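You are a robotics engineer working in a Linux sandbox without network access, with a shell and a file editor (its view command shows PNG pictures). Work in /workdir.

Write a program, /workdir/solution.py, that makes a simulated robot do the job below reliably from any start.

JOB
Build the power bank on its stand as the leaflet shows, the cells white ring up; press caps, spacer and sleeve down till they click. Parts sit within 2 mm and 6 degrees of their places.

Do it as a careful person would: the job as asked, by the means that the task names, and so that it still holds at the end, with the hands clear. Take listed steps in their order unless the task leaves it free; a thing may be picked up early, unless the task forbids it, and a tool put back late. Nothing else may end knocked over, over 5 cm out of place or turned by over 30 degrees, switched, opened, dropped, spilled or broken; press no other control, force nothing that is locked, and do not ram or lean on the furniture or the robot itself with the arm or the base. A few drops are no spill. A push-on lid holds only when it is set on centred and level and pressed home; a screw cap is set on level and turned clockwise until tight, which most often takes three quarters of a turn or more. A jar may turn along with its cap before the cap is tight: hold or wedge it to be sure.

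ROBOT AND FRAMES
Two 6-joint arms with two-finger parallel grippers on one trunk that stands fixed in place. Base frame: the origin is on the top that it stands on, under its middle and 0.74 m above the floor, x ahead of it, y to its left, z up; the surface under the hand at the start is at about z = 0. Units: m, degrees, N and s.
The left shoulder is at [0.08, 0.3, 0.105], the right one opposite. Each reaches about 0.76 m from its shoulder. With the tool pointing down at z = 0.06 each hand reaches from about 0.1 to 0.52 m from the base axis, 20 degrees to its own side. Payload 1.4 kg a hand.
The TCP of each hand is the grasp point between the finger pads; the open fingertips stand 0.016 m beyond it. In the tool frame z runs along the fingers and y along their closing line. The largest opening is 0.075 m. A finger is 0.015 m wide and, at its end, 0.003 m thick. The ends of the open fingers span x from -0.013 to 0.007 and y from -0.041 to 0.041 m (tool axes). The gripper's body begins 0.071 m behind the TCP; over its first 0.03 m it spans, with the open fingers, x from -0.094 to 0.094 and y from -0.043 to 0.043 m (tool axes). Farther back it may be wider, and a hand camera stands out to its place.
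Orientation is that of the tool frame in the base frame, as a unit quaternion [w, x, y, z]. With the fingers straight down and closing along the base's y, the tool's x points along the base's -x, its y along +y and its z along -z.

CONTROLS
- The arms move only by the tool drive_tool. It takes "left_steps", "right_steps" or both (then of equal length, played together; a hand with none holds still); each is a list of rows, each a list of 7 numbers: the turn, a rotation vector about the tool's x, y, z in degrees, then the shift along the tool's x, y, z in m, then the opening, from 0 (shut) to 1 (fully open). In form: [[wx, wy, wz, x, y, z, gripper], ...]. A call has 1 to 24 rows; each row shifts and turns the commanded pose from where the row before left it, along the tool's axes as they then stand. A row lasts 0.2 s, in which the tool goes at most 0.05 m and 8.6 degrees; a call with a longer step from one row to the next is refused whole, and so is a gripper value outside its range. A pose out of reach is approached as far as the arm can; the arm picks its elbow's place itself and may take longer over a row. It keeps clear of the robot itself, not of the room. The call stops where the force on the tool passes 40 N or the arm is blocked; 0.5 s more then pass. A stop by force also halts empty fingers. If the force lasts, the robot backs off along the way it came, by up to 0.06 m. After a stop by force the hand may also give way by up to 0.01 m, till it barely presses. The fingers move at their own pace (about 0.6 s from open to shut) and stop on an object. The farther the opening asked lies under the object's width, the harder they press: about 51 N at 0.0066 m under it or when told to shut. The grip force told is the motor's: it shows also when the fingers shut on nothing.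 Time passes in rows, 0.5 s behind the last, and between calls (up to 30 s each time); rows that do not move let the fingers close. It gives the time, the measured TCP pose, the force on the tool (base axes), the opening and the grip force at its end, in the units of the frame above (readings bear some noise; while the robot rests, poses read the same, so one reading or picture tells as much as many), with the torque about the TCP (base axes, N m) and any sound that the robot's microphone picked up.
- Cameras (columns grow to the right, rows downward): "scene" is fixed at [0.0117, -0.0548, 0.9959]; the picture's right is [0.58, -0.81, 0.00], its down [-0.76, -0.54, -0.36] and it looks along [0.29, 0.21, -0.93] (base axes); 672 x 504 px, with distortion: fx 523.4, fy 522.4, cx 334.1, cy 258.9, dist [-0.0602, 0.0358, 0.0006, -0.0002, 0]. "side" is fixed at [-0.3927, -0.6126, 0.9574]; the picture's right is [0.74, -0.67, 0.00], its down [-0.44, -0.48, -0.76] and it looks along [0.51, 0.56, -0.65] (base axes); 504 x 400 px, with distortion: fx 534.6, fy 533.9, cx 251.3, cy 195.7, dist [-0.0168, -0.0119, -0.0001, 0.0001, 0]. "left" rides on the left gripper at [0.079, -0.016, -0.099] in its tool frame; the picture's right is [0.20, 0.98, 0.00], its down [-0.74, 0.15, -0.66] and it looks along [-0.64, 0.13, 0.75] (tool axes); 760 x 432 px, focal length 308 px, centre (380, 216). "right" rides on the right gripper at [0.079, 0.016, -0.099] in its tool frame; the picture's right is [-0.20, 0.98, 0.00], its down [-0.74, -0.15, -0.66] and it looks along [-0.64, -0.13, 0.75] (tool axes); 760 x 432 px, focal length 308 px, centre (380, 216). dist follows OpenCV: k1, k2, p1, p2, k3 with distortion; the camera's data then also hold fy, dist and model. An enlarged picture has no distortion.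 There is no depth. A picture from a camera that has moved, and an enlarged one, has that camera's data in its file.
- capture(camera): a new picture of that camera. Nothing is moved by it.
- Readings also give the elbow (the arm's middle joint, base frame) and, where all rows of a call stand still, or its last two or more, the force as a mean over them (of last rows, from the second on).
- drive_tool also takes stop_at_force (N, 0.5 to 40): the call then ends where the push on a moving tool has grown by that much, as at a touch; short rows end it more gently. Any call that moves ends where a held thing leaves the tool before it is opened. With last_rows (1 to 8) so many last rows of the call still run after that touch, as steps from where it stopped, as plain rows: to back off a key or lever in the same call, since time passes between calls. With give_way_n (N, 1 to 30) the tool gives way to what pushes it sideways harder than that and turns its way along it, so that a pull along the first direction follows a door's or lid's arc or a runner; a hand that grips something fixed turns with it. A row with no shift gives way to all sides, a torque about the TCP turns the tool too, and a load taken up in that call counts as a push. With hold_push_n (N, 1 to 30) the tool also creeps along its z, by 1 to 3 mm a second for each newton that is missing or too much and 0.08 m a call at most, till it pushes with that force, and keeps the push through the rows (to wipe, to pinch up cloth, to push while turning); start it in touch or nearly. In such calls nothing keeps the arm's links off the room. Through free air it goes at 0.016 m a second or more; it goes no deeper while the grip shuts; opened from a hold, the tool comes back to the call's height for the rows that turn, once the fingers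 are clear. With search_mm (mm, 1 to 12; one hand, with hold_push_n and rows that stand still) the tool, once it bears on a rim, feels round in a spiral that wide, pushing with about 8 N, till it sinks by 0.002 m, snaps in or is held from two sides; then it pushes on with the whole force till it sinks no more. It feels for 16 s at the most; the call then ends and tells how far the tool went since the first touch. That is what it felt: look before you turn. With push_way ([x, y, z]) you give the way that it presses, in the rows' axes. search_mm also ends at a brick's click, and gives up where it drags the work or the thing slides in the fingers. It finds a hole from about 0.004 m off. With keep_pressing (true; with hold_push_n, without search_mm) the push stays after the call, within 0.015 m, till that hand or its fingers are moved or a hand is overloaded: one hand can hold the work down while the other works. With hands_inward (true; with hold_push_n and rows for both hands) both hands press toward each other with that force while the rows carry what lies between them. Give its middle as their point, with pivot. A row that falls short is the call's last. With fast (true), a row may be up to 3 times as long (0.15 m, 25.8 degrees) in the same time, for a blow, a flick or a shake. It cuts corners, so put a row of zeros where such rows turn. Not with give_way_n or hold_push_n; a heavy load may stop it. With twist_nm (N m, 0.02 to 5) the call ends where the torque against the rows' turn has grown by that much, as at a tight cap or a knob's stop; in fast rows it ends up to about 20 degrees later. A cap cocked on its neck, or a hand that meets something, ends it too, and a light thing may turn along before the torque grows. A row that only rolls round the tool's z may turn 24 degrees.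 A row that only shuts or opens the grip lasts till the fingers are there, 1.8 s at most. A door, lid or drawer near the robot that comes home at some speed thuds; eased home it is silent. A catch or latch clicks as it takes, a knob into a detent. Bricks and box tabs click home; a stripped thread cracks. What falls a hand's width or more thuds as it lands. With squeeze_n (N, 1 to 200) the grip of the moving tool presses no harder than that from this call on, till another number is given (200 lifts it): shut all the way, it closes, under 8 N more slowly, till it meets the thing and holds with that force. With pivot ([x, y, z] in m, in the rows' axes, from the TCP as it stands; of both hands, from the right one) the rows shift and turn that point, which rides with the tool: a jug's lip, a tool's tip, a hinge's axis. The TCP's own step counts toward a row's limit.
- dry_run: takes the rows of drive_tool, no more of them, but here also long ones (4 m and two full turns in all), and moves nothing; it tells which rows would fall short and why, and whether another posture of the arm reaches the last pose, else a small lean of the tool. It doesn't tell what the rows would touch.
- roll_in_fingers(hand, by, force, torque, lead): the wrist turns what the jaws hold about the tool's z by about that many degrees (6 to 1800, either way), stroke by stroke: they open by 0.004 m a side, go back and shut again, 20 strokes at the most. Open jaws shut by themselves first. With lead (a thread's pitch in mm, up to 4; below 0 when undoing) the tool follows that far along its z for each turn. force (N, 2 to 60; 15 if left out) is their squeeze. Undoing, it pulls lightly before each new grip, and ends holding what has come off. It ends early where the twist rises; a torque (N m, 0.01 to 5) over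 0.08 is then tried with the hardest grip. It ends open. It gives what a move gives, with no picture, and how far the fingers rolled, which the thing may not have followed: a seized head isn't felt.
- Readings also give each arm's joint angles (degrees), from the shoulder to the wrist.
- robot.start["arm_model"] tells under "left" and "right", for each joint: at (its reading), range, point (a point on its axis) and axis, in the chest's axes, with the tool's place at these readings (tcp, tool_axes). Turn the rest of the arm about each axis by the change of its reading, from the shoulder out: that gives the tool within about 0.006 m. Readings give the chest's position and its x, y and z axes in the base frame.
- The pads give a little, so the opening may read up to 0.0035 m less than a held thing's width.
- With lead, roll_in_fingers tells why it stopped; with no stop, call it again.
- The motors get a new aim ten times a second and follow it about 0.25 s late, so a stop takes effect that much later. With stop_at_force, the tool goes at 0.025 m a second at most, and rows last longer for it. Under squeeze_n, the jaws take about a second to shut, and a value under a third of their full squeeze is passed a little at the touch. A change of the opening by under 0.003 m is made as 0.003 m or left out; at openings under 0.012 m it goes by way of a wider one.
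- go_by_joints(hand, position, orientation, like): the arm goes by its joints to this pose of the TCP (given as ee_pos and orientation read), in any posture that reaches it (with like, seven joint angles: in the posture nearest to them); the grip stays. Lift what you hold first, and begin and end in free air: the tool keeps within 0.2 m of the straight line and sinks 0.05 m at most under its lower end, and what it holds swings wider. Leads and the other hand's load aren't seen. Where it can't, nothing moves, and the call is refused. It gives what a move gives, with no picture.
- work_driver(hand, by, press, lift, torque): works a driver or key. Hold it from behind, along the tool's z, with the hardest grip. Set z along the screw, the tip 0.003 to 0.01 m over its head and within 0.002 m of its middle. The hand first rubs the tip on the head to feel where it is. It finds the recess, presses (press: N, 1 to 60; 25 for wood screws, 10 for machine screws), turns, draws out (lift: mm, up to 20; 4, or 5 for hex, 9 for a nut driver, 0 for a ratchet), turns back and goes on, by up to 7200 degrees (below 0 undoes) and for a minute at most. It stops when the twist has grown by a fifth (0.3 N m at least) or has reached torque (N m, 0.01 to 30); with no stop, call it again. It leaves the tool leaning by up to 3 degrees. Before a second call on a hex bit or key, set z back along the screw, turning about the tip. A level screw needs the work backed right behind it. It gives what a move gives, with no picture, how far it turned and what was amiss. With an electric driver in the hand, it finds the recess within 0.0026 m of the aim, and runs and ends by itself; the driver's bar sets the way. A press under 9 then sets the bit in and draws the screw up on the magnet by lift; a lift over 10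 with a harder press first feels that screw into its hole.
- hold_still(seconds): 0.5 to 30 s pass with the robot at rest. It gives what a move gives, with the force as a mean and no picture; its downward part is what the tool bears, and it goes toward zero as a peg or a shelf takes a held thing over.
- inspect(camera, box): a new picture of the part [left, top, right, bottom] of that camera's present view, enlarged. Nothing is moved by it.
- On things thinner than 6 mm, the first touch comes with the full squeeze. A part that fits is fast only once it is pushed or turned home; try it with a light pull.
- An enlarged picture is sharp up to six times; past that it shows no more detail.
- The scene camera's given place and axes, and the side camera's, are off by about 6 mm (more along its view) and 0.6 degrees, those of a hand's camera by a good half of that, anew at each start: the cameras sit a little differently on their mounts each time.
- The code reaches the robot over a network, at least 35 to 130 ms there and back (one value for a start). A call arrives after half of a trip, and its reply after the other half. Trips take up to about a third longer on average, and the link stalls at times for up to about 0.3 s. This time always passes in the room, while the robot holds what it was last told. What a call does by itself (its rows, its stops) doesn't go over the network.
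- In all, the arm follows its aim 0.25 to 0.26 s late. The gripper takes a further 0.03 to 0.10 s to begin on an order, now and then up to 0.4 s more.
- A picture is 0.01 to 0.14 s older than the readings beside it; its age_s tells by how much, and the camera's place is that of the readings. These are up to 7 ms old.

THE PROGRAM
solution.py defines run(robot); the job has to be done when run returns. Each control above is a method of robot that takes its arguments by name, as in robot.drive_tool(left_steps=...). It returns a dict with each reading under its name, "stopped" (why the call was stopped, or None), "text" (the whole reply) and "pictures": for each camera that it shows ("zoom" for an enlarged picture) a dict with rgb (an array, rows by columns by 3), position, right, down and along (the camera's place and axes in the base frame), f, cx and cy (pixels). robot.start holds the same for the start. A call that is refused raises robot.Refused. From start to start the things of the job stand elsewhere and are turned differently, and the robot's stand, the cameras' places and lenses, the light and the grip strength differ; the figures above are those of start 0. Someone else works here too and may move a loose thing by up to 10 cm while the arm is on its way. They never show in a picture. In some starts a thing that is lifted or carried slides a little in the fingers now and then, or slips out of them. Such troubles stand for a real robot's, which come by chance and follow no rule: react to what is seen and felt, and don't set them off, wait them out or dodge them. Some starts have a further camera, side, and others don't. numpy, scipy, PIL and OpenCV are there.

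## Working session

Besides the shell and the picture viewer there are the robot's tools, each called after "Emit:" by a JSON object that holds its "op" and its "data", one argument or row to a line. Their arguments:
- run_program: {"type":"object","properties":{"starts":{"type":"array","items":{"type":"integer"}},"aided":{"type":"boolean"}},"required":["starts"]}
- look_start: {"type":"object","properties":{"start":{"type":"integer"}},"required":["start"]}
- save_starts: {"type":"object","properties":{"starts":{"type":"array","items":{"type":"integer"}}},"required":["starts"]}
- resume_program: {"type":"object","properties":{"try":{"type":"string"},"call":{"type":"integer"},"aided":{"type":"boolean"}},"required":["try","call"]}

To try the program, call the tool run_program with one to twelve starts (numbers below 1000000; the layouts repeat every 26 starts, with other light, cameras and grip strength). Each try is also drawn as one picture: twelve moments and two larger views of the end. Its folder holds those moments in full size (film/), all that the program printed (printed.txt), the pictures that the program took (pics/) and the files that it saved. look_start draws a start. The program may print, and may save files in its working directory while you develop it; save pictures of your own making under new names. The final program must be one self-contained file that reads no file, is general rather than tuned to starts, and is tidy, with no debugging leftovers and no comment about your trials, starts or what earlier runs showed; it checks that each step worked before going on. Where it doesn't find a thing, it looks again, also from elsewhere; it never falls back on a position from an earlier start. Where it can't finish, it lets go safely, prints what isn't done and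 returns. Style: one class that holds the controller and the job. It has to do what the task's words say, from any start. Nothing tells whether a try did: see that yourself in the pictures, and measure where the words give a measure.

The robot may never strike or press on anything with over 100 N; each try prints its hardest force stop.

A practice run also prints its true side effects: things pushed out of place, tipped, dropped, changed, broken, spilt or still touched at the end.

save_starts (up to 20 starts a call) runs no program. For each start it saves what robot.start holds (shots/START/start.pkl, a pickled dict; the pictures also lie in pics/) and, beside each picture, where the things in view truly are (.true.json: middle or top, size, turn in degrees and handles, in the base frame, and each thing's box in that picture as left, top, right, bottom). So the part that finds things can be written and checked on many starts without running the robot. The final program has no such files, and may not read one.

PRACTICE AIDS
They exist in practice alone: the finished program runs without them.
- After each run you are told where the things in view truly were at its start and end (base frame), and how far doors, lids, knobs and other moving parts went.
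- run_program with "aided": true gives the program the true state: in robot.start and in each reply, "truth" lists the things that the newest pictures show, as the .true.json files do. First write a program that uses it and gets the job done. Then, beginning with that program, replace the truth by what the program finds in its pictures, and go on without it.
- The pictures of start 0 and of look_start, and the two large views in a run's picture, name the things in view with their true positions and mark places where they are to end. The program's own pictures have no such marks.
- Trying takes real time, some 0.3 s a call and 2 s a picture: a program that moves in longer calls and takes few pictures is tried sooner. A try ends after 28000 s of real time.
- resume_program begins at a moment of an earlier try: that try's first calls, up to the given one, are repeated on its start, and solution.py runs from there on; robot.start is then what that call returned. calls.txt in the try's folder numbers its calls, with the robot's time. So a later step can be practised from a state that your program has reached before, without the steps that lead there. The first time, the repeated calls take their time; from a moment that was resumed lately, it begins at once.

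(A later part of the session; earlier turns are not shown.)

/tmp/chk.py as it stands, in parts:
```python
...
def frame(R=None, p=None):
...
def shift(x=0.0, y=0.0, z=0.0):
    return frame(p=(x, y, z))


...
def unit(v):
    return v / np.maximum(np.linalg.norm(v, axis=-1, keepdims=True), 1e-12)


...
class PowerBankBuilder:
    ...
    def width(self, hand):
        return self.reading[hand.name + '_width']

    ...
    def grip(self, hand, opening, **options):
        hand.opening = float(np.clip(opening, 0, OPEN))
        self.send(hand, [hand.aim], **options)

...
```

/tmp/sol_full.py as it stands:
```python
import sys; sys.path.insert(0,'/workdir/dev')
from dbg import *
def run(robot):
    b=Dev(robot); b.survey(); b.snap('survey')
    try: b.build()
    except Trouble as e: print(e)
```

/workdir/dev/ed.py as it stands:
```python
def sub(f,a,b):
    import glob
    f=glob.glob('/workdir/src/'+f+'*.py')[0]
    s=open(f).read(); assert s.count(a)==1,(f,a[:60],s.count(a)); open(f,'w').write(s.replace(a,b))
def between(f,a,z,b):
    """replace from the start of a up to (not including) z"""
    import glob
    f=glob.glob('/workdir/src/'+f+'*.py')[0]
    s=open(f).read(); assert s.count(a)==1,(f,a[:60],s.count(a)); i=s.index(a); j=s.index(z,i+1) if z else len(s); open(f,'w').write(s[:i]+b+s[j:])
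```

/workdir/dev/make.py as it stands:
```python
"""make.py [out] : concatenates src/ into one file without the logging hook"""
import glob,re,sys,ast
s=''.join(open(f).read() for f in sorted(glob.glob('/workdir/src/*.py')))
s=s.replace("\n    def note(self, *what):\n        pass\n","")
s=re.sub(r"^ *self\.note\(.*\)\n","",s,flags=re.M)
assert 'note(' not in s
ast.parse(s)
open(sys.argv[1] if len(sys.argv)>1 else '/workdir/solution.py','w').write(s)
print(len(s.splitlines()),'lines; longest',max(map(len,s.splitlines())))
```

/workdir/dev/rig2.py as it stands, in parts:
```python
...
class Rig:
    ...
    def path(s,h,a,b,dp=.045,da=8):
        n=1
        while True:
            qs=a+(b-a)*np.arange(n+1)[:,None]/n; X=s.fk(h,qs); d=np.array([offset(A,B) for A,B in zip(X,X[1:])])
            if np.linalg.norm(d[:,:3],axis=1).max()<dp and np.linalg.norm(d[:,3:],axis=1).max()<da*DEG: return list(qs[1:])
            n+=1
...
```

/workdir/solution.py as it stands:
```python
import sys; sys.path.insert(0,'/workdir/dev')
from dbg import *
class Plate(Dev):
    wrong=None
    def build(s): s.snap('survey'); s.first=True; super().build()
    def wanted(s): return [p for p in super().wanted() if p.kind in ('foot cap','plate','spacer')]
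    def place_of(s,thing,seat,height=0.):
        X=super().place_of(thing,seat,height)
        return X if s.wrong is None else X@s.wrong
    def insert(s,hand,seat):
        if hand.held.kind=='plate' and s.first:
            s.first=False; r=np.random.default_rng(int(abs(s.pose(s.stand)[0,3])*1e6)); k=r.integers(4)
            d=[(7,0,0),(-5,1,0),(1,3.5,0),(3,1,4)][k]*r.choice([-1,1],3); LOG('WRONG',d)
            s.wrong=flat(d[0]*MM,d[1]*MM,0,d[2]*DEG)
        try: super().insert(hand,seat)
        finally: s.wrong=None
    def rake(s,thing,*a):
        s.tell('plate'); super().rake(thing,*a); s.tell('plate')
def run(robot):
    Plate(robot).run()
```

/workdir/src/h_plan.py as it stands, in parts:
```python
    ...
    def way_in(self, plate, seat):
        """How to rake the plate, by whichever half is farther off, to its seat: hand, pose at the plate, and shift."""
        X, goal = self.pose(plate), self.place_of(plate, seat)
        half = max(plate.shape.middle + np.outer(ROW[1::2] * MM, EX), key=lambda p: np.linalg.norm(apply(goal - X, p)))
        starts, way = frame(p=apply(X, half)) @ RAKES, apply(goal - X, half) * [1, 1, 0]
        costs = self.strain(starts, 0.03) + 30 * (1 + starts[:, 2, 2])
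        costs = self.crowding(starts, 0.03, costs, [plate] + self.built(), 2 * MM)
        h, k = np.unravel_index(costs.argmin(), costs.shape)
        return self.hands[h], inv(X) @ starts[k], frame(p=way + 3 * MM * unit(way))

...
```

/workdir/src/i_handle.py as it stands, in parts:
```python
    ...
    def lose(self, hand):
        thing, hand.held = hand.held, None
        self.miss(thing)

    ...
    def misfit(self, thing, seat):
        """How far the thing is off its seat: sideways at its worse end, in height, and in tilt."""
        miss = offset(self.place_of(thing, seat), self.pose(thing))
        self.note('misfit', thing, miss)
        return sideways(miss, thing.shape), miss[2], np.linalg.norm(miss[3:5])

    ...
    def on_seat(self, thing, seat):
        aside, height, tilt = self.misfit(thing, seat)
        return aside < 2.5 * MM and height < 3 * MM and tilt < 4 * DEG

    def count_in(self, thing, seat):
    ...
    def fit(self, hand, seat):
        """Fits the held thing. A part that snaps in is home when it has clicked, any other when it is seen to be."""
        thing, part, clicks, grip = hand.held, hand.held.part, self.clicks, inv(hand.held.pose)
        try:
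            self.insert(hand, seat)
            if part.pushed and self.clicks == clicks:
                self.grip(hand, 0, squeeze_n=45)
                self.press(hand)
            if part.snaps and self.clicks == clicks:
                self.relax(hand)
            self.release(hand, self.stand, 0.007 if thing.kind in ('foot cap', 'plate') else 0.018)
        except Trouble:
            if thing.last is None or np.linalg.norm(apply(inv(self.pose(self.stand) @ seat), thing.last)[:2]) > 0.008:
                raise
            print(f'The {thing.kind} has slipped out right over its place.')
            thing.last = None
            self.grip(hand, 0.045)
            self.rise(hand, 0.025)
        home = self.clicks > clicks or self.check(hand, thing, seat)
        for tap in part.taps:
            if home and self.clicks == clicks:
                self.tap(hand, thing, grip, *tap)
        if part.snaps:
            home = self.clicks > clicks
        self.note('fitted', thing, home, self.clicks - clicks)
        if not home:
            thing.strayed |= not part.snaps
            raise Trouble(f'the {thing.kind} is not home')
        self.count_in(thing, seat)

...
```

```bash
cd /workdir; cat > /tmp/st5.py <<'E'
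import sys,glob,re
for run in sys.argv[1:]:
  for d in sorted(glob.glob(f'/workdir/runs/{run}_start*')):
    try: L=open(d+'/log.txt').read().split('\n')
    except: continue
    i0=[i for i,l in enumerate(L) if 'done plate' in l or ('fitted plate True' in l)]
    i1=[i for i,l in enumerate(L) if 'fitted spacer True' in l]
    if not i1: continue
    i0=max([i for i,l in enumerate(L[:i1[0]]) if 'fitted plate' in l] or [0])
    seg=L[i0:i1[0]+1]
    out=[];cur=None;prev=1e9
    for l in seg:
        m=re.match(r'\d+ press ([\d.]+) (-?[\d.]+) ([\d.]+)',l)
        if m:
            dep,f,z=map(float,m.groups())
            if dep<=prev: cur=[z,z,f]; out.append(cur)
            cur[1]=z;cur[2]=f;prev=dep
        elif 'misfit spacer' in l: out.append(l.split('misfit spacer')[1].strip()[:22]); prev=1e9
        elif 'snap' in l: out.append('SNAP')
        elif 'passed its limit' in l: out.append('STOP')
    print(d.split('/')[-1][:3],d.split('start')[-1],' | '.join(o if isinstance(o,str) else '%.0f>%.0f %.0fN'%tuple(o) for o in out)[:230])
E
python3 /tmp/st5.py 059 060 061; diff /tmp/src_060/f_job.py src/f_job.py | head -20
```

```text
059 136 [0.1 -0.9 2.5 -0.1 0.6 | [-0.1 -0.4 2.4 -0.1 0. | 47>45 15N | SNAP
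059 137 [0.2 -0.9 1.8 -0.5 0.1 | [0.3 -0.2 2.0 -0.4 -0. | 46>44 13N | SNAP
059 138 [0.1 0.1 4.7 -0.0 -0.2 | [0.8 -0.4 1.6 0.1 -0.0 | [0.6 -0.2 1.5 0.1 0.1  | 49>48 17N | SNAP
059 139 [0.7 -0.2 2.8 -0.8 0.6 | [0.7 -0.7 2.0 -1.2 0.8 | [0.4 -0.2 2.3 -1.2 0.9 | 49>47 20N | SNAP
059 140 [-1.4 -1.1 5.7 -0.6 0. | [-1.1 -1.3 1.8 -0.4 0. | [-0.2 -0.2 2.2 -0.4 -0 | 56>55 13N | SNAP
059 141 [0.1 -1.6 4.0 0.4 -0.2 | [0.1 -1.6 4.0 0.4 -0.2 | [-0.1 -1.5 3.5 0.5 -0. | [0.5 -1.0 3.5 0.5 -0.1 | [-1.0 -0.5 0.9 0.9 0.6 | [0.4 -0.0 2.1 0.8 -0.0 | 47>44 24N | SNAP
059 142 [0.1 0.3 1.0 0.9 -0.0  | [0.4 -0.1 1.8 0.8 -0.1 | 48>46 12N | SNAP
059 143 [-0.5 0.8 3.4 0.6 0.1  | [-0.8 0.1 1.2 0.8 0.2  | [-0.3 0.0 1.5 0.7 0.1  | 46>44 14N | SNAP
059 144 [0.2 0.3 3.7 -0.2 -0.4 | [-0.7 0.5 1.4 0.1 -0.4 | [0.1 0.2 1.6 0.1 -0.4  | 45>43 20N | SNAP
059 145 [-1.3 0.1 4.0 0.4 0.5  | [-0.8 0.2 4.0 0.4 0.5  | [-0.4 -0.4 1.8 0.6 0.6 | [-0.4 0.0 1.4 0.7 0.5  | 46>44 20N | SNAP
059 146 [-0.1 -0.7 2.2 -0.6 0. | [0.1 -0.2 2.6 -0.5 0.2 | 48>45 19N | SNAP
059 147 [-0.2 0.4 1.9 0.2 0.4  | [0.1 0.3 2.7 0.1 0.3 0 | 46>43 15N | SNAP
060 130 [-0.2 -0.2 3.4 0.5 -0. | [-0.8 -0.3 1.0 0.8 0.3 | [-0.3 -0.1 1.4 0.7 0.3 | 49>47 20N | SNAP
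060 131 [1.2 -0.6 6.1 0.1 -0.4 | [0.8 0.5 1.1 0.4 0.1 0 | [0.6 0.2 1.6 0.3 -0.0  | 47>45 16N | SNAP
060 132 [-0.4 -0.0 3.1 0.3 0.0 | [-0.4 0.5 1.4 0.7 0.0  | [-0.2 0.0 1.6 0.6 0.0  | 48>47 19N | SNAP
060 133 [-0.7 1.0 3.2 0.5 -0.2 | [-0.7 0.1 3.6 0.4 -0.3 | [-0.1 -0.3 1.3 0.5 -0. | [0.1 -0.2 1.4 0.5 -0.3 | 49>47 16N | SNAP
060 148 [-0.1 -0.1 1.4 -0.1 0. | [0.2 -0.0 1.7 0.0 0.4  | 46>44 14N | SNAP
060 150 [-0.1 -1.2 4.2 -0.4 0. | [-0.5 -1.6 3.8 -0.5 0. | [0.3 -0.7 1.7 -0.7 0.8 | [0.2 0.1 1.9 -0.7 0.4  | 48>46 17N | SNAP
060 151 [-1.8 -0.5 3.0 -0.4 1. | [-1.9 -0.5 2.0 -0.4 1. | [-2.2 -0.2 2.1 -0.4 1. | 47>42 37N | [-1.8 -0.4 2.1 0.1 1.4 | 60>56 39N | 61>57 38N | [-1.1 -0.5 3.3 -0.0 0. | [-2.2 -0.8 2.6 -0.1 1. | [-2.5 -0.8 2.5 -0.1 2. | [-2.7 -0.5 2.4 -0.1
060 152 [-1.8 1.3 3.6 0.5 0.4  | [-1.9 0.9 3.8 1.2 0.8  | [-1.9 0.8 3.1 1.9 1.2  | [-1.6 1.2 3.2 2.0 0.4  | 48>45 37N | [-0.2 -0.2 1.4 0.4 -0. | 61>59 17N | SNAP
060 153 [0.7 -0.4 2.0 -0.0 0.3 | [0.7 0.0 2.6 0.1 0.2 0 | 50>48 15N | SNAP
060 154 [-1.9 -0.1 3.3 0.1 0.3 | [-1.9 -0.7 1.1 0.1 0.5 | [-1.2 -0.1 1.7 0.1 0.4 | 47>45 17N | SNAP
060 155 [0.7 0.0 3.1 0.6 0.1 0 | [0.8 -0.0 1.8 0.7 0.3  | [0.6 -0.0 2.1 0.7 0.3  | 47>43 18N | SNAP
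061 108 [0.2 0.2 2.3 0.0 0.3 0 | [0.3 0.1 2.4 0.0 0.2 0 | 48>46 19N | SNAP
061 111 [0.9 -0.5 1.3 0.0 -0.6 | [0.4 0.0 1.5 0.1 -0.5  | 47>45 15N | SNAP
061 113 [-0.7 -0.2 4.9 0.1 0.1 | [-0.8 -0.9 4.4 0.4 0.3 | [-0.6 -0.7 4.3 0.4 0.6 | 50>43 35N | STOP | [0.2 -0.1 3.0 0.3 2.2  | [0.0 0.3 4.7 1.1 -0.1  | [0.0 0.3 4.7 1.1 -0.1  | [0.5 0.4 4.7 1.1 -0.2  | [0.4 0.8 4.8 1.2 -0.2  | 51>42 33N |
061 115 [0.3 -0.7 3.4 0.0 -0.1 | [-0.3 -0.7 1.7 0.3 0.1 | [0.0 -0.0 2.0 0.3 0.1  | 47>44 21N | SNAP
061 116 [0.8 0.3 1.4 -0.3 0.0  | [0.8 -0.2 2.2 -0.4 -0. | 47>43 17N | SNAP
061 117 [-0.0 0.0 4.7 0.2 0.4  | [0.4 0.1 4.2 -0.2 0.4  | [-0.3 0.6 4.8 -0.0 -0. | 51>44 37N | [-0.3 -0.2 3.2 0.0 -2. | [-0.3 0.1 4.7 -0.2 -0. | [0.4 0.2 4.8 -0.2 -0.6 | 49>41 37N | [-3.9 -0.3 2.4 1.0 2.0 | [-1.9 0.2 3.2 -0.1 0.6 | [-1.0 
061 149 [-0.1 -0.5 4.0 -0.5 -0 | [0.6 -0.5 1.4 -0.2 0.1 | [0.6 -0.1 1.4 -0.2 0.1 | 49>46 21N | SNAP
061 151 [0.1 -0.7 1.6 -0.2 0.6 | [-0.0 -0.3 1.8 -0.2 0. | 50>45 36N | STOP | [0.3 -0.2 1.1 -0.1 -0. | 61>58 18N | SNAP
061 73 [0.0 -1.2 2.0 -0.3 0.7 | [0.1 -0.6 2.3 -0.2 0.7 | 46>43 22N | SNAP
061 74 [-0.4 -0.1 2.6 0.1 0.6 | [-0.2 0.1 0.8 0.8 0.8  | [0.2 -0.0 1.1 0.7 0.7  | 48>46 15N | SNAP
59c59
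<     part('spacer', [(0, 21)], 6, 4, grips(22.2, [10]) + grips(22.2, [17], cost=3),
---
>     part('spacer', [(0, 21)], 4, 2, grips(22.2, [10]) + grips(22.2, [17], cost=3),
89,90c89,90
< PEEKS = np.array([turn(EZ, yaw * DEG) @ turn(EY, lean * DEG) @ DOWN @ shift(0.015, 0, -0.09)
<                   for yaw in range(0, 360, 20) for lean in (-30, -15, 0, 15, 30)])
---
> PEEKS = np.array([turn(EZ, yaw * DEG) @ turn(EY, lean * DEG) @ DOWN @ shift(*back) for yaw in range(0, 360, 20)
>                   for lean in (-30, -15, 0, 15, 30) for back in ((0.015, 0, -0.09), (0.03, 0, -0.13))])
```

```bash
cd /workdir; for s in 113 117 151; do echo == $s; grep -n "TRUE.*\(contacts\|spacer\)\|misfit plate" runs/061_start$s/log.txt | cut -c1-170 | tail -8; done; cat dev/sol_full.py
```

```text
== 113
1594:559 misfit plate [-2.0 0.5 3.0 2.4 2.7 -0.5] F []
1595:559 misfit plate [-2.0 0.5 3.0 2.4 2.7 -0.5] F []
1675:587 misfit plate [-1.9 0.7 2.9 2.3 2.6 -0.5] F []
1676:587 misfit plate [1.9 -0.7 2.9 -4.1 3.6 179.4] F []
1677:587 misfit plate [-1.9 0.7 2.9 2.3 2.6 -0.5] F []
1678:587 misfit plate [-1.9 0.7 2.9 2.3 2.6 -0.5] F []
1679:587 misfit plate [-1.9 0.7 2.9 2.3 2.6 -0.5] F []
1817:   TRUE spacer [-0.0 0.0 32.0] [0.021, 0.043] yaw 0.0 tilt 0
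== 117
2083:706 misfit plate [-3.4 0.3 3.3 1.3 2.7 -0.0] F []
2084:706 misfit plate [-3.4 0.3 3.3 1.3 2.7 -0.0] F []
2168:734 misfit plate [-2.2 0.4 2.9 0.8 2.6 -0.4] F []
2169:734 misfit plate [2.2 -0.4 2.9 -4.1 1.3 179.6] F []
2170:734 misfit plate [-2.2 0.4 2.9 0.8 2.6 -0.4] F []
2171:734 misfit plate [-2.2 0.4 2.9 0.8 2.6 -0.4] F []
2172:734 misfit plate [-2.2 0.4 2.9 0.8 2.6 -0.4] F []
2499:   TRUE spacer [0.0 0.0 32.0] [0.021, 0.043] yaw 0.0 tilt 0
== 151
269:134 misfit plate [0.5 2.0 4.1 1.6 1.1 -0.4] F []
270:134 misfit plate [0.5 2.0 4.1 1.6 1.1 -0.4] F []
350:162 misfit plate [0.8 0.4 0.3 -0.8 -0.2 0.2] F []
351:162 misfit plate [-0.8 -0.4 0.3 -0.3 1.3 -179.8] F []
352:162 misfit plate [0.8 0.4 0.3 -0.8 -0.2 0.2] F []
353:162 misfit plate [0.8 0.4 0.3 -0.8 -0.2 0.2] F []
354:162 misfit plate [0.8 0.4 0.3 -0.8 -0.2 0.2] F []
428:   TRUE spacer [-0.0 0.0 32.0] [0.021, 0.043] yaw 1.0 tilt 0
import sys; sys.path.insert(0,'/workdir/dev')
from dbg import *
class Full(Dev):
    def build(s): s.snap('survey'); super().build()
def run(robot):
    Full(robot).run()
```

```bash
cd /workdir; cat > /tmp/st6.py <<'E'
import sys,glob,re,numpy as np
rows={}
sl=[]
for run in sys.argv[1:]:
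  for d in sorted(glob.glob(f'/workdir/runs/{run}_start*')):
    try: L=open(d+'/log.txt').read().split('\n')
    except: continue
    last={}
    pr=[]
    for l in L:
        m=re.match(r'\d+ misfit (\w+) \[([^\]]*)\]',l)
        if m: last[m[1]]=np.array(m[2].split(),float)
        m=re.match(r'\d+ press ([\d.]+) (-?[\d.]+) ([\d.]+)',l)
        if m: pr.append((float(m[2]),float(m[3])))
        m=re.match(r'\d+ fitted ([\w ]+?) (True|False)',l)
        if m:
            if m[1] in('plate','bridge','board') and m[2]=='True': rows.setdefault(m[1],[]).append((d[-12:],last[m[1]]))
            if m[1]=='sleeve' and pr: sl.append('%s%.0fN/%.0f'%('' if m[2]=='True' else 'FAIL',pr[-1][0],pr[0][1]-pr[-1][1]))
            pr=[]
for k,v in rows.items():
    a=np.array([x[1] for x in v]); w=a[:,2]+np.abs(a[:,4])*np.pi/180*52
    print(k,len(a),'mean',a.mean(0).round(1),'sd',a.std(0).round(1),'worse end',np.sort(w)[-8:].round(1),[v[i][0] for i in np.argsort(w)[-3:]])
print(' '.join(sl))
E
python3 /tmp/st6.py 053 054 055 056 057 058 059 060; grep -n "def give" -A8 src/g_class.py; grep -n "def grip" -A14 src/g_class.py; grep -n "def send" -A32 src/g_class.py; grep -n "def glide" -A22 src/g_class.py
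```

```text
plate 67 mean [ 0.1 -0.1  1.2  0.2  0.  -0.1] sd [0.3 0.2 0.4 0.2 0.2 0.4] worse end [2.  2.  2.1 2.1 2.3 2.3 2.3 2.3] ['/053_start72', '/055_start94', '059_start136']
bridge 59 mean [-0.   0.1  0.5 -0.   0.2  0.1] sd [0.4 0.2 0.2 0.6 0.1 0.1] worse end [1.  1.  1.1 1.1 1.1 1.1 1.2 1.4] ['/053_start65', '/054_start91', '056_start104']
board 57 mean [-0.6 -0.   0.8  0.2  1.2  0.1] sd [0.4 0.2 0.5 0.3 0.4 0.2] worse end [2.7 2.8 3.  3.1 3.1 3.2 3.3 3.4] ['/054_start88', '059_start146', '/054_start86']
12N/0 10N/0 12N/0 15N/2 20N/1 16N/2 13N/1 14N/1 16N/2 17N/2 19N/2 16N/2 16N/2 13N/1 21N/3 22N/2 21N/4 21N/3 22N/4 16N/2 20N/3 18N/2 11N/1 16N/2 12N/1 20N/2 20N/2 18N/3 15N/1 16N/2 15N/0 12N/2 15N/1 20N/2 11N/0 12N/1 19N/2 14N/1 20N/4 11N/0 14N/1 16N/1 22N/2 13N/1 16N/2 15N/2 FAIL37N/28 14N/1 15N/1 23N/2 10N/0 22N/3 16N/2 19N/3 16N/2 14N/2 16N/2 18N/2
674:    def give(self, hand):
675-        """How far the command has to lie under what the tool bears on for a push of a few newtons."""
676-        return np.clip(0.07 * self.reach(hand) ** 2, 0.004, 0.012)
677-
678-    def grip(self, hand, opening, **options):
679-        hand.opening = float(np.clip(opening, 0, OPEN))
680-        self.send(hand, [hand.aim], **options)
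681-
682-    def posture(self, hand, X):
678:    def grip(self, hand, opening, **options):
679-        hand.opening = float(np.clip(opening, 0, OPEN))
680-        self.send(hand, [hand.aim], **options)
681-
682-    def posture(self, hand, X):
683-        """The joint readings that bring the tool to the pose X, or as near to it as they can. Where a joint
684-        is at its limit, the place of the fingertips counts for more than their direction."""
685-        inward = unit((hand.base - X[:3, 3]) * [1, 1, 0] - EZ * max(X[2, 3] - 0.2, 0))
686-        while np.isnan(q := inverse(hand.base, X)).any():
687-            X = frame(p=0.01 * inward) @ X
688-            if not inward @ (hand.base - X[:3, 3]) > 0:
689-                raise Trouble('a pose is out of reach')
690-        error, weights = hand.error.sum(0), np.diag([1, 1, 1, 0.03, 0.03, 0.03]) @ adjoint(shift(z=-TIP))
691-        low, high = np.maximum(LIMITS[0] + DEG + error, np.minimum(q, STRETCHED)), LIMITS[1] - DEG + error
692-        for _ in range(0 if np.all(q == q.clip(low, high)) else 4):
572:    def send(self, hand, aims, **options):
573-        """Leads the arm's command through the given joint angles. Close to the robot's body it asks first."""
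574-        path = [hand.aim]
575-        for goal in aims:
576-            splits = (np.linspace(path[-1], goal, count) for count in itertools.count(2))
577-            path += list(next(split for split in splits if np.all(strides(hand.base, split) <= 1.05))[1:])
578-        for first in range(0, len(path) - 1, 24):
579-            stretch = np.array(path[first:first + 25])
580-            rows = {hand.name + '_steps': [[*(d[3:] / DEG).tolist(), *d[:3].tolist(), hand.opening / OPEN]
581-                                           for d in steps(hand.base, stretch)]}
582-            close = hand.anchored and body_room(hand, stretch).min() < 0.015
583-            if close and 'fall short' in self.robot.dry_run(**rows)['text']:
584-                self.caution = min(self.caution + CAUTION, 4 * CAUTION)
585-                raise Trouble(f'the {hand.name} arm would meet the robot')
586-            self.take_reading(self.robot.drive_tool(**rows, **options))
587-            if self.reading['stopped'] or 'out of reach' in self.reading['text']:
588-                hand.aim, hand.anchored = hand.read, False
589-                if 'left the tool' in self.reading['text'] and hand.held:
590-                    self.lose(hand)
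591-                raise Trouble(f'the {hand.name} arm was stopped: {self.reading["stopped"] or "out of reach"}')
592-            hand.aim = stretch[-1]
593-
594-    def follow(self, hand, goals, scatter=2.0, **options):
595-        """Leads each joint through the goals, ahead of them by the angle that its friction takes. What is
596-        missed at the end corrects the tracked command and the friction, unless scatter is None (in touch)."""
597-        goals = np.array(goals)
598-        still = np.abs(goals - hand.read).max(0) < 0.06 * DEG
599-        aims, at, side, run, total = [], hand.read, np.zeros(6), np.zeros(6), 0
600-        for goal in goals:
601-            way = np.where(still | (np.abs(goal - at) < 1e-6), side, np.sign(goal - at))
602-            run, total = np.abs(goal - at) + run * (way == side), total + np.abs(goal - at).max()
603-            at, side = goal, way
604-            aims.append(np.clip(goal + hand.sag + hand.friction * side, *LIMITS))
633:    def glide(self, hand, X, speed=0.03, start=None, **options):
634-        """Takes the tool along a straight line to the pose X, from where it is or else from the given start."""
635-        start = self.pose(hand) if start is None else start
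636-        d = offset(start, X)
637-        count = int(max(np.linalg.norm(d[:3]), 0.15 * np.linalg.norm(d[3:])) / speed / 0.2) + 3
638-        self.follow(hand, [self.posture(hand, nudge(start, t * d)) for t in eased(count)], **options)
639-
640-    def approach(self, hand, goal):
641-        """Brings the joints that are off the goal to it, slowly and always from the same side."""
642-        back = BACK * (np.abs(goal - hand.read) > 1e-9)
643-        start = np.maximum(goal - back, LIMITS[0])
644-        count = 3 + int(np.abs(start - hand.read).max() / (3 * DEG))
645-        self.follow(hand, [*(hand.read + np.outer(eased(count), start - hand.read)),
646-                           *(goal + np.outer(np.linspace(1, 0, 10) ** 2, start - goal))], 1.0)
647-
648-    def lower(self, hand, X, within, short=4 * MM):
649-        """Takes the tool straight down to the pose X, and mends its height with the shoulder. It may stop
650-        short by so much where it meets something."""
651-        self.glide(hand, X, 0.02)
652-        for _ in range(7):
653-            miss = offset(X, self.pose(hand))
654-            self.note('lowered', miss)
655-            high = self.pose(hand)[2, 3] - X[2, 3]
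```

```bash
cd /workdir; grep -n "left the tool" runs/061_start118/log.txt | cut -c1-250; n=$(grep -n "left the tool" runs/061_start118/log.txt | tail -1 | cut -d: -f1); sed -n "$((n-8)),$((n+14))p" runs/061_start118/log.txt | cut -c1-200; tail -5 runs/061_start118/printed.txt; tail -32 runs/061_start118/calls.txt | cut -c1-110 | tail -12; grep -n "def park" -A16 src/g_class.py; grep -n "def travel" -A22 src/g_class.py
```

```text
5103:   TEXT stopped in row 1 (left hand): the held thing left the tool; the commanded pose is now the measured one
5104:1876 TROUBLE the left arm was stopped: stopped in row 1 (left hand): the held thing left the tool; the commanded pose is now the measured one
1871 observe plate left f307 OK m0.99 s0.64 [-1.4 -0.2 0.9 0.1 -0.0 0.2]
1872    mv l 4 t2827 d [0.2 0.8 3.3 -3.2 -0.3 0.3] miss [-0.03 -0.09 -0.04 -0.41 0.17 0.30] F [0.7 -0.2 1.0]
1873 observe plate left f583 OK m0.98 s0.75 [-0.5 -0.1 -0.5 -0.1 -0.1 -0.0]
1874    mv l 7 t2829 d [0.2 1.1 2.6 -3.0 -0.3 -0.2] miss [0.12 -0.16 0.40 -0.34 -0.20 -0.34] F [-0.5 -0.9 0.0]
1874 lowered [0.65 -0.78 0.58 -0.07 -0.21 -0.43]
1875    mv l 13 t2832 d [0.0 -0.1 0.0 0.0 0.0 0.0] miss [0.00 -0.07 0.00 -0.10 0.00 0.10] F [-1.1 1.0 0.8]
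1875 lowered [0.08 -0.07 -0.50 -0.34 -0.28 -0.23]
   TEXT stopped in row 1 (left hand): the held thing left the tool; the commanded pose is now the measured one
1876 TROUBLE the left arm was stopped: stopped in row 1 (left hand): the held thing left the tool; the commanded pose is now the measured one
1877    mv l 6 t2836 d [-0.0 -1.5 -5.0 6.5 0.0 -0.0] miss [0.31 -0.02 -0.10 -0.58 -0.10 0.21] F [0.7 -0.7 -0.6]
1878 route left 0.0 [-22 19 4 30 -8 13 30 -8 13]
1880    mv l 27 t2844 d [52.5 -26.8 8.3 20.1 22.1 -71.1] miss [0.60 -0.12 -0.84 0.26 -0.50 0.80] F [1.1 -0.1 0.8]
plate: the plate was not gripped well
plate: the plate was not gripped well
plate: the left arm was stopped: stopped in row 1 (left hand): the held thing left the tool; the commanded pose is now the measured one
Giving up: the plate could not be fitted.
Not fitted: plate, spacer.
1869 2824.0 s drive_tool
1870 2825.0 s drive_tool
1871 2825.1 s inspect
1872 2826.8 s drive_tool
1873 2826.8 s inspect
1874 2829.0 s drive_tool
1875 2832.2 s drive_tool
1876 2834.7 s drive_tool
1877 2836.5 s drive_tool
1878 2837.3 s go_by_joints
1879 2842.8 s drive_tool
1880 2844.0 s drive_tool
776:    def park(self, hand, outward=60):
777-        """Folds the arm and swings it outward by so many degrees, or as near to that as there is room."""
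778-        stances = np.array([self.stance(hand, np.sign(hand.base[1]) * a * DEG) for a in np.linspace(outward, 0, 5)])
779-        best = stances[np.minimum(self.clearance(hand, stances, width=OPEN), 0.03).argmax()]
780-        if np.abs(best - hand.read).max() > 3 * DEG:
781-            self.travel(hand, best)
782-
767:    def travel(self, hand, goal):
768-        if not hand.anchored and self.clearance(hand, hand.read) > 0.008:
769-            self.anchor(hand)
770-        stops, room = self.route(hand, goal)
771-        if room < -0.015:
772-            raise Trouble(f'the {hand.name} arm has no clear way')
773-        if stops:
774-            self.move(hand, stops, 0.3 if room < -0.004 else 0.8 if hand.held else 1.0)
775-
776-    def park(self, hand, outward=60):
777-        """Folds the arm and swings it outward by so many degrees, or as near to that as there is room."""
778-        stances = np.array([self.stance(hand, np.sign(hand.base[1]) * a * DEG) for a in np.linspace(outward, 0, 5)])
779-        best = stances[np.minimum(self.clearance(hand, stances, width=OPEN), 0.03).argmax()]
780-        if np.abs(best - hand.read).max() > 3 * DEG:
781-            self.travel(hand, best)
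782-
```

```bash
cd /workdir; cat > /tmp/e1.py <<'E'
import sys; sys.path.insert(0,'/workdir/dev')
from ed import *
sub('i',"""                self.grip(hand, 0, squeeze_n=45)
""","")
sub('i',"""        aside, height, tilt = self.misfit(thing, seat)
        return aside < 2.5 * MM and height < 3 * MM and tilt < 4 * DEG
""","""        aside, height, tilt = self.misfit(thing, seat)
        return aside < 2.5 * MM and height < 3 * MM and tilt < (1.9 if thing.kind == 'plate' else 4) * DEG
""")
sub('i',"""                self.lose(hand)
            higher =""","""                self.lose(hand)
            if not hand.held and self.width(hand) > hand.opening + 2 * MM:
                self.grip(hand, self.width(hand) + 0.008)
            higher =""")
sub('h',"frame(p=way + 3 * MM * unit(way))","frame(p=way + 13 * MM * unit(way))")
sub('h','''"""How to rake the plate, by whichever half is farther off, to its seat: hand, pose at the plate, and shift."""''',
'''"""How to rake the plate, by whichever half is farther off, to its seat: the hand, its pose at the plate,
        and the shift, which is longer by what the arm yields."""''')
E
python3 /tmp/e1.py; python3 dev/make.py; wc -l solution.py; awk '{ if (length($0)>120) print FILENAME": "FNR }' solution.py; python3 -c "import ast;ast.parse(open('solution.py').read())"; python3 -m pyflakes solution.py 2>&1 | head; grep -n "note" solution.py | head; head -30 solution.py
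```

```text
2663 lines; longest 120
2663 solution.py
python3.13: No module named pyflakes
2610:        """After a trouble: notes the grip that failed, frees the hands, and looks what has changed."""
"""Builds the power bank on its stand with two soft, camera-guided arms."""
import itertools
from types import SimpleNamespace as Record

import cv2
import numpy as np
from scipy.linalg import block_diag
from scipy.ndimage import binary_closing, binary_opening, distance_transform_edt, grey_opening, map_coordinates
from scipy.spatial import ConvexHull
from scipy.spatial.transform import Rotation

MM = 1e-3
DEG = np.pi / 180
EX, EY, EZ = np.eye(3)


# ---------------------------------------------------------------- rigid motions

def rot(v):
    """Rotation matrix of a rotation vector."""
    return cv2.Rodrigues(np.asarray(v, float))[0]


def rotvec(R):
    return Rotation.from_matrix(R).as_rotvec()


def frame(R=None, p=None):
    X = np.eye(4)
    if R is not None:
```

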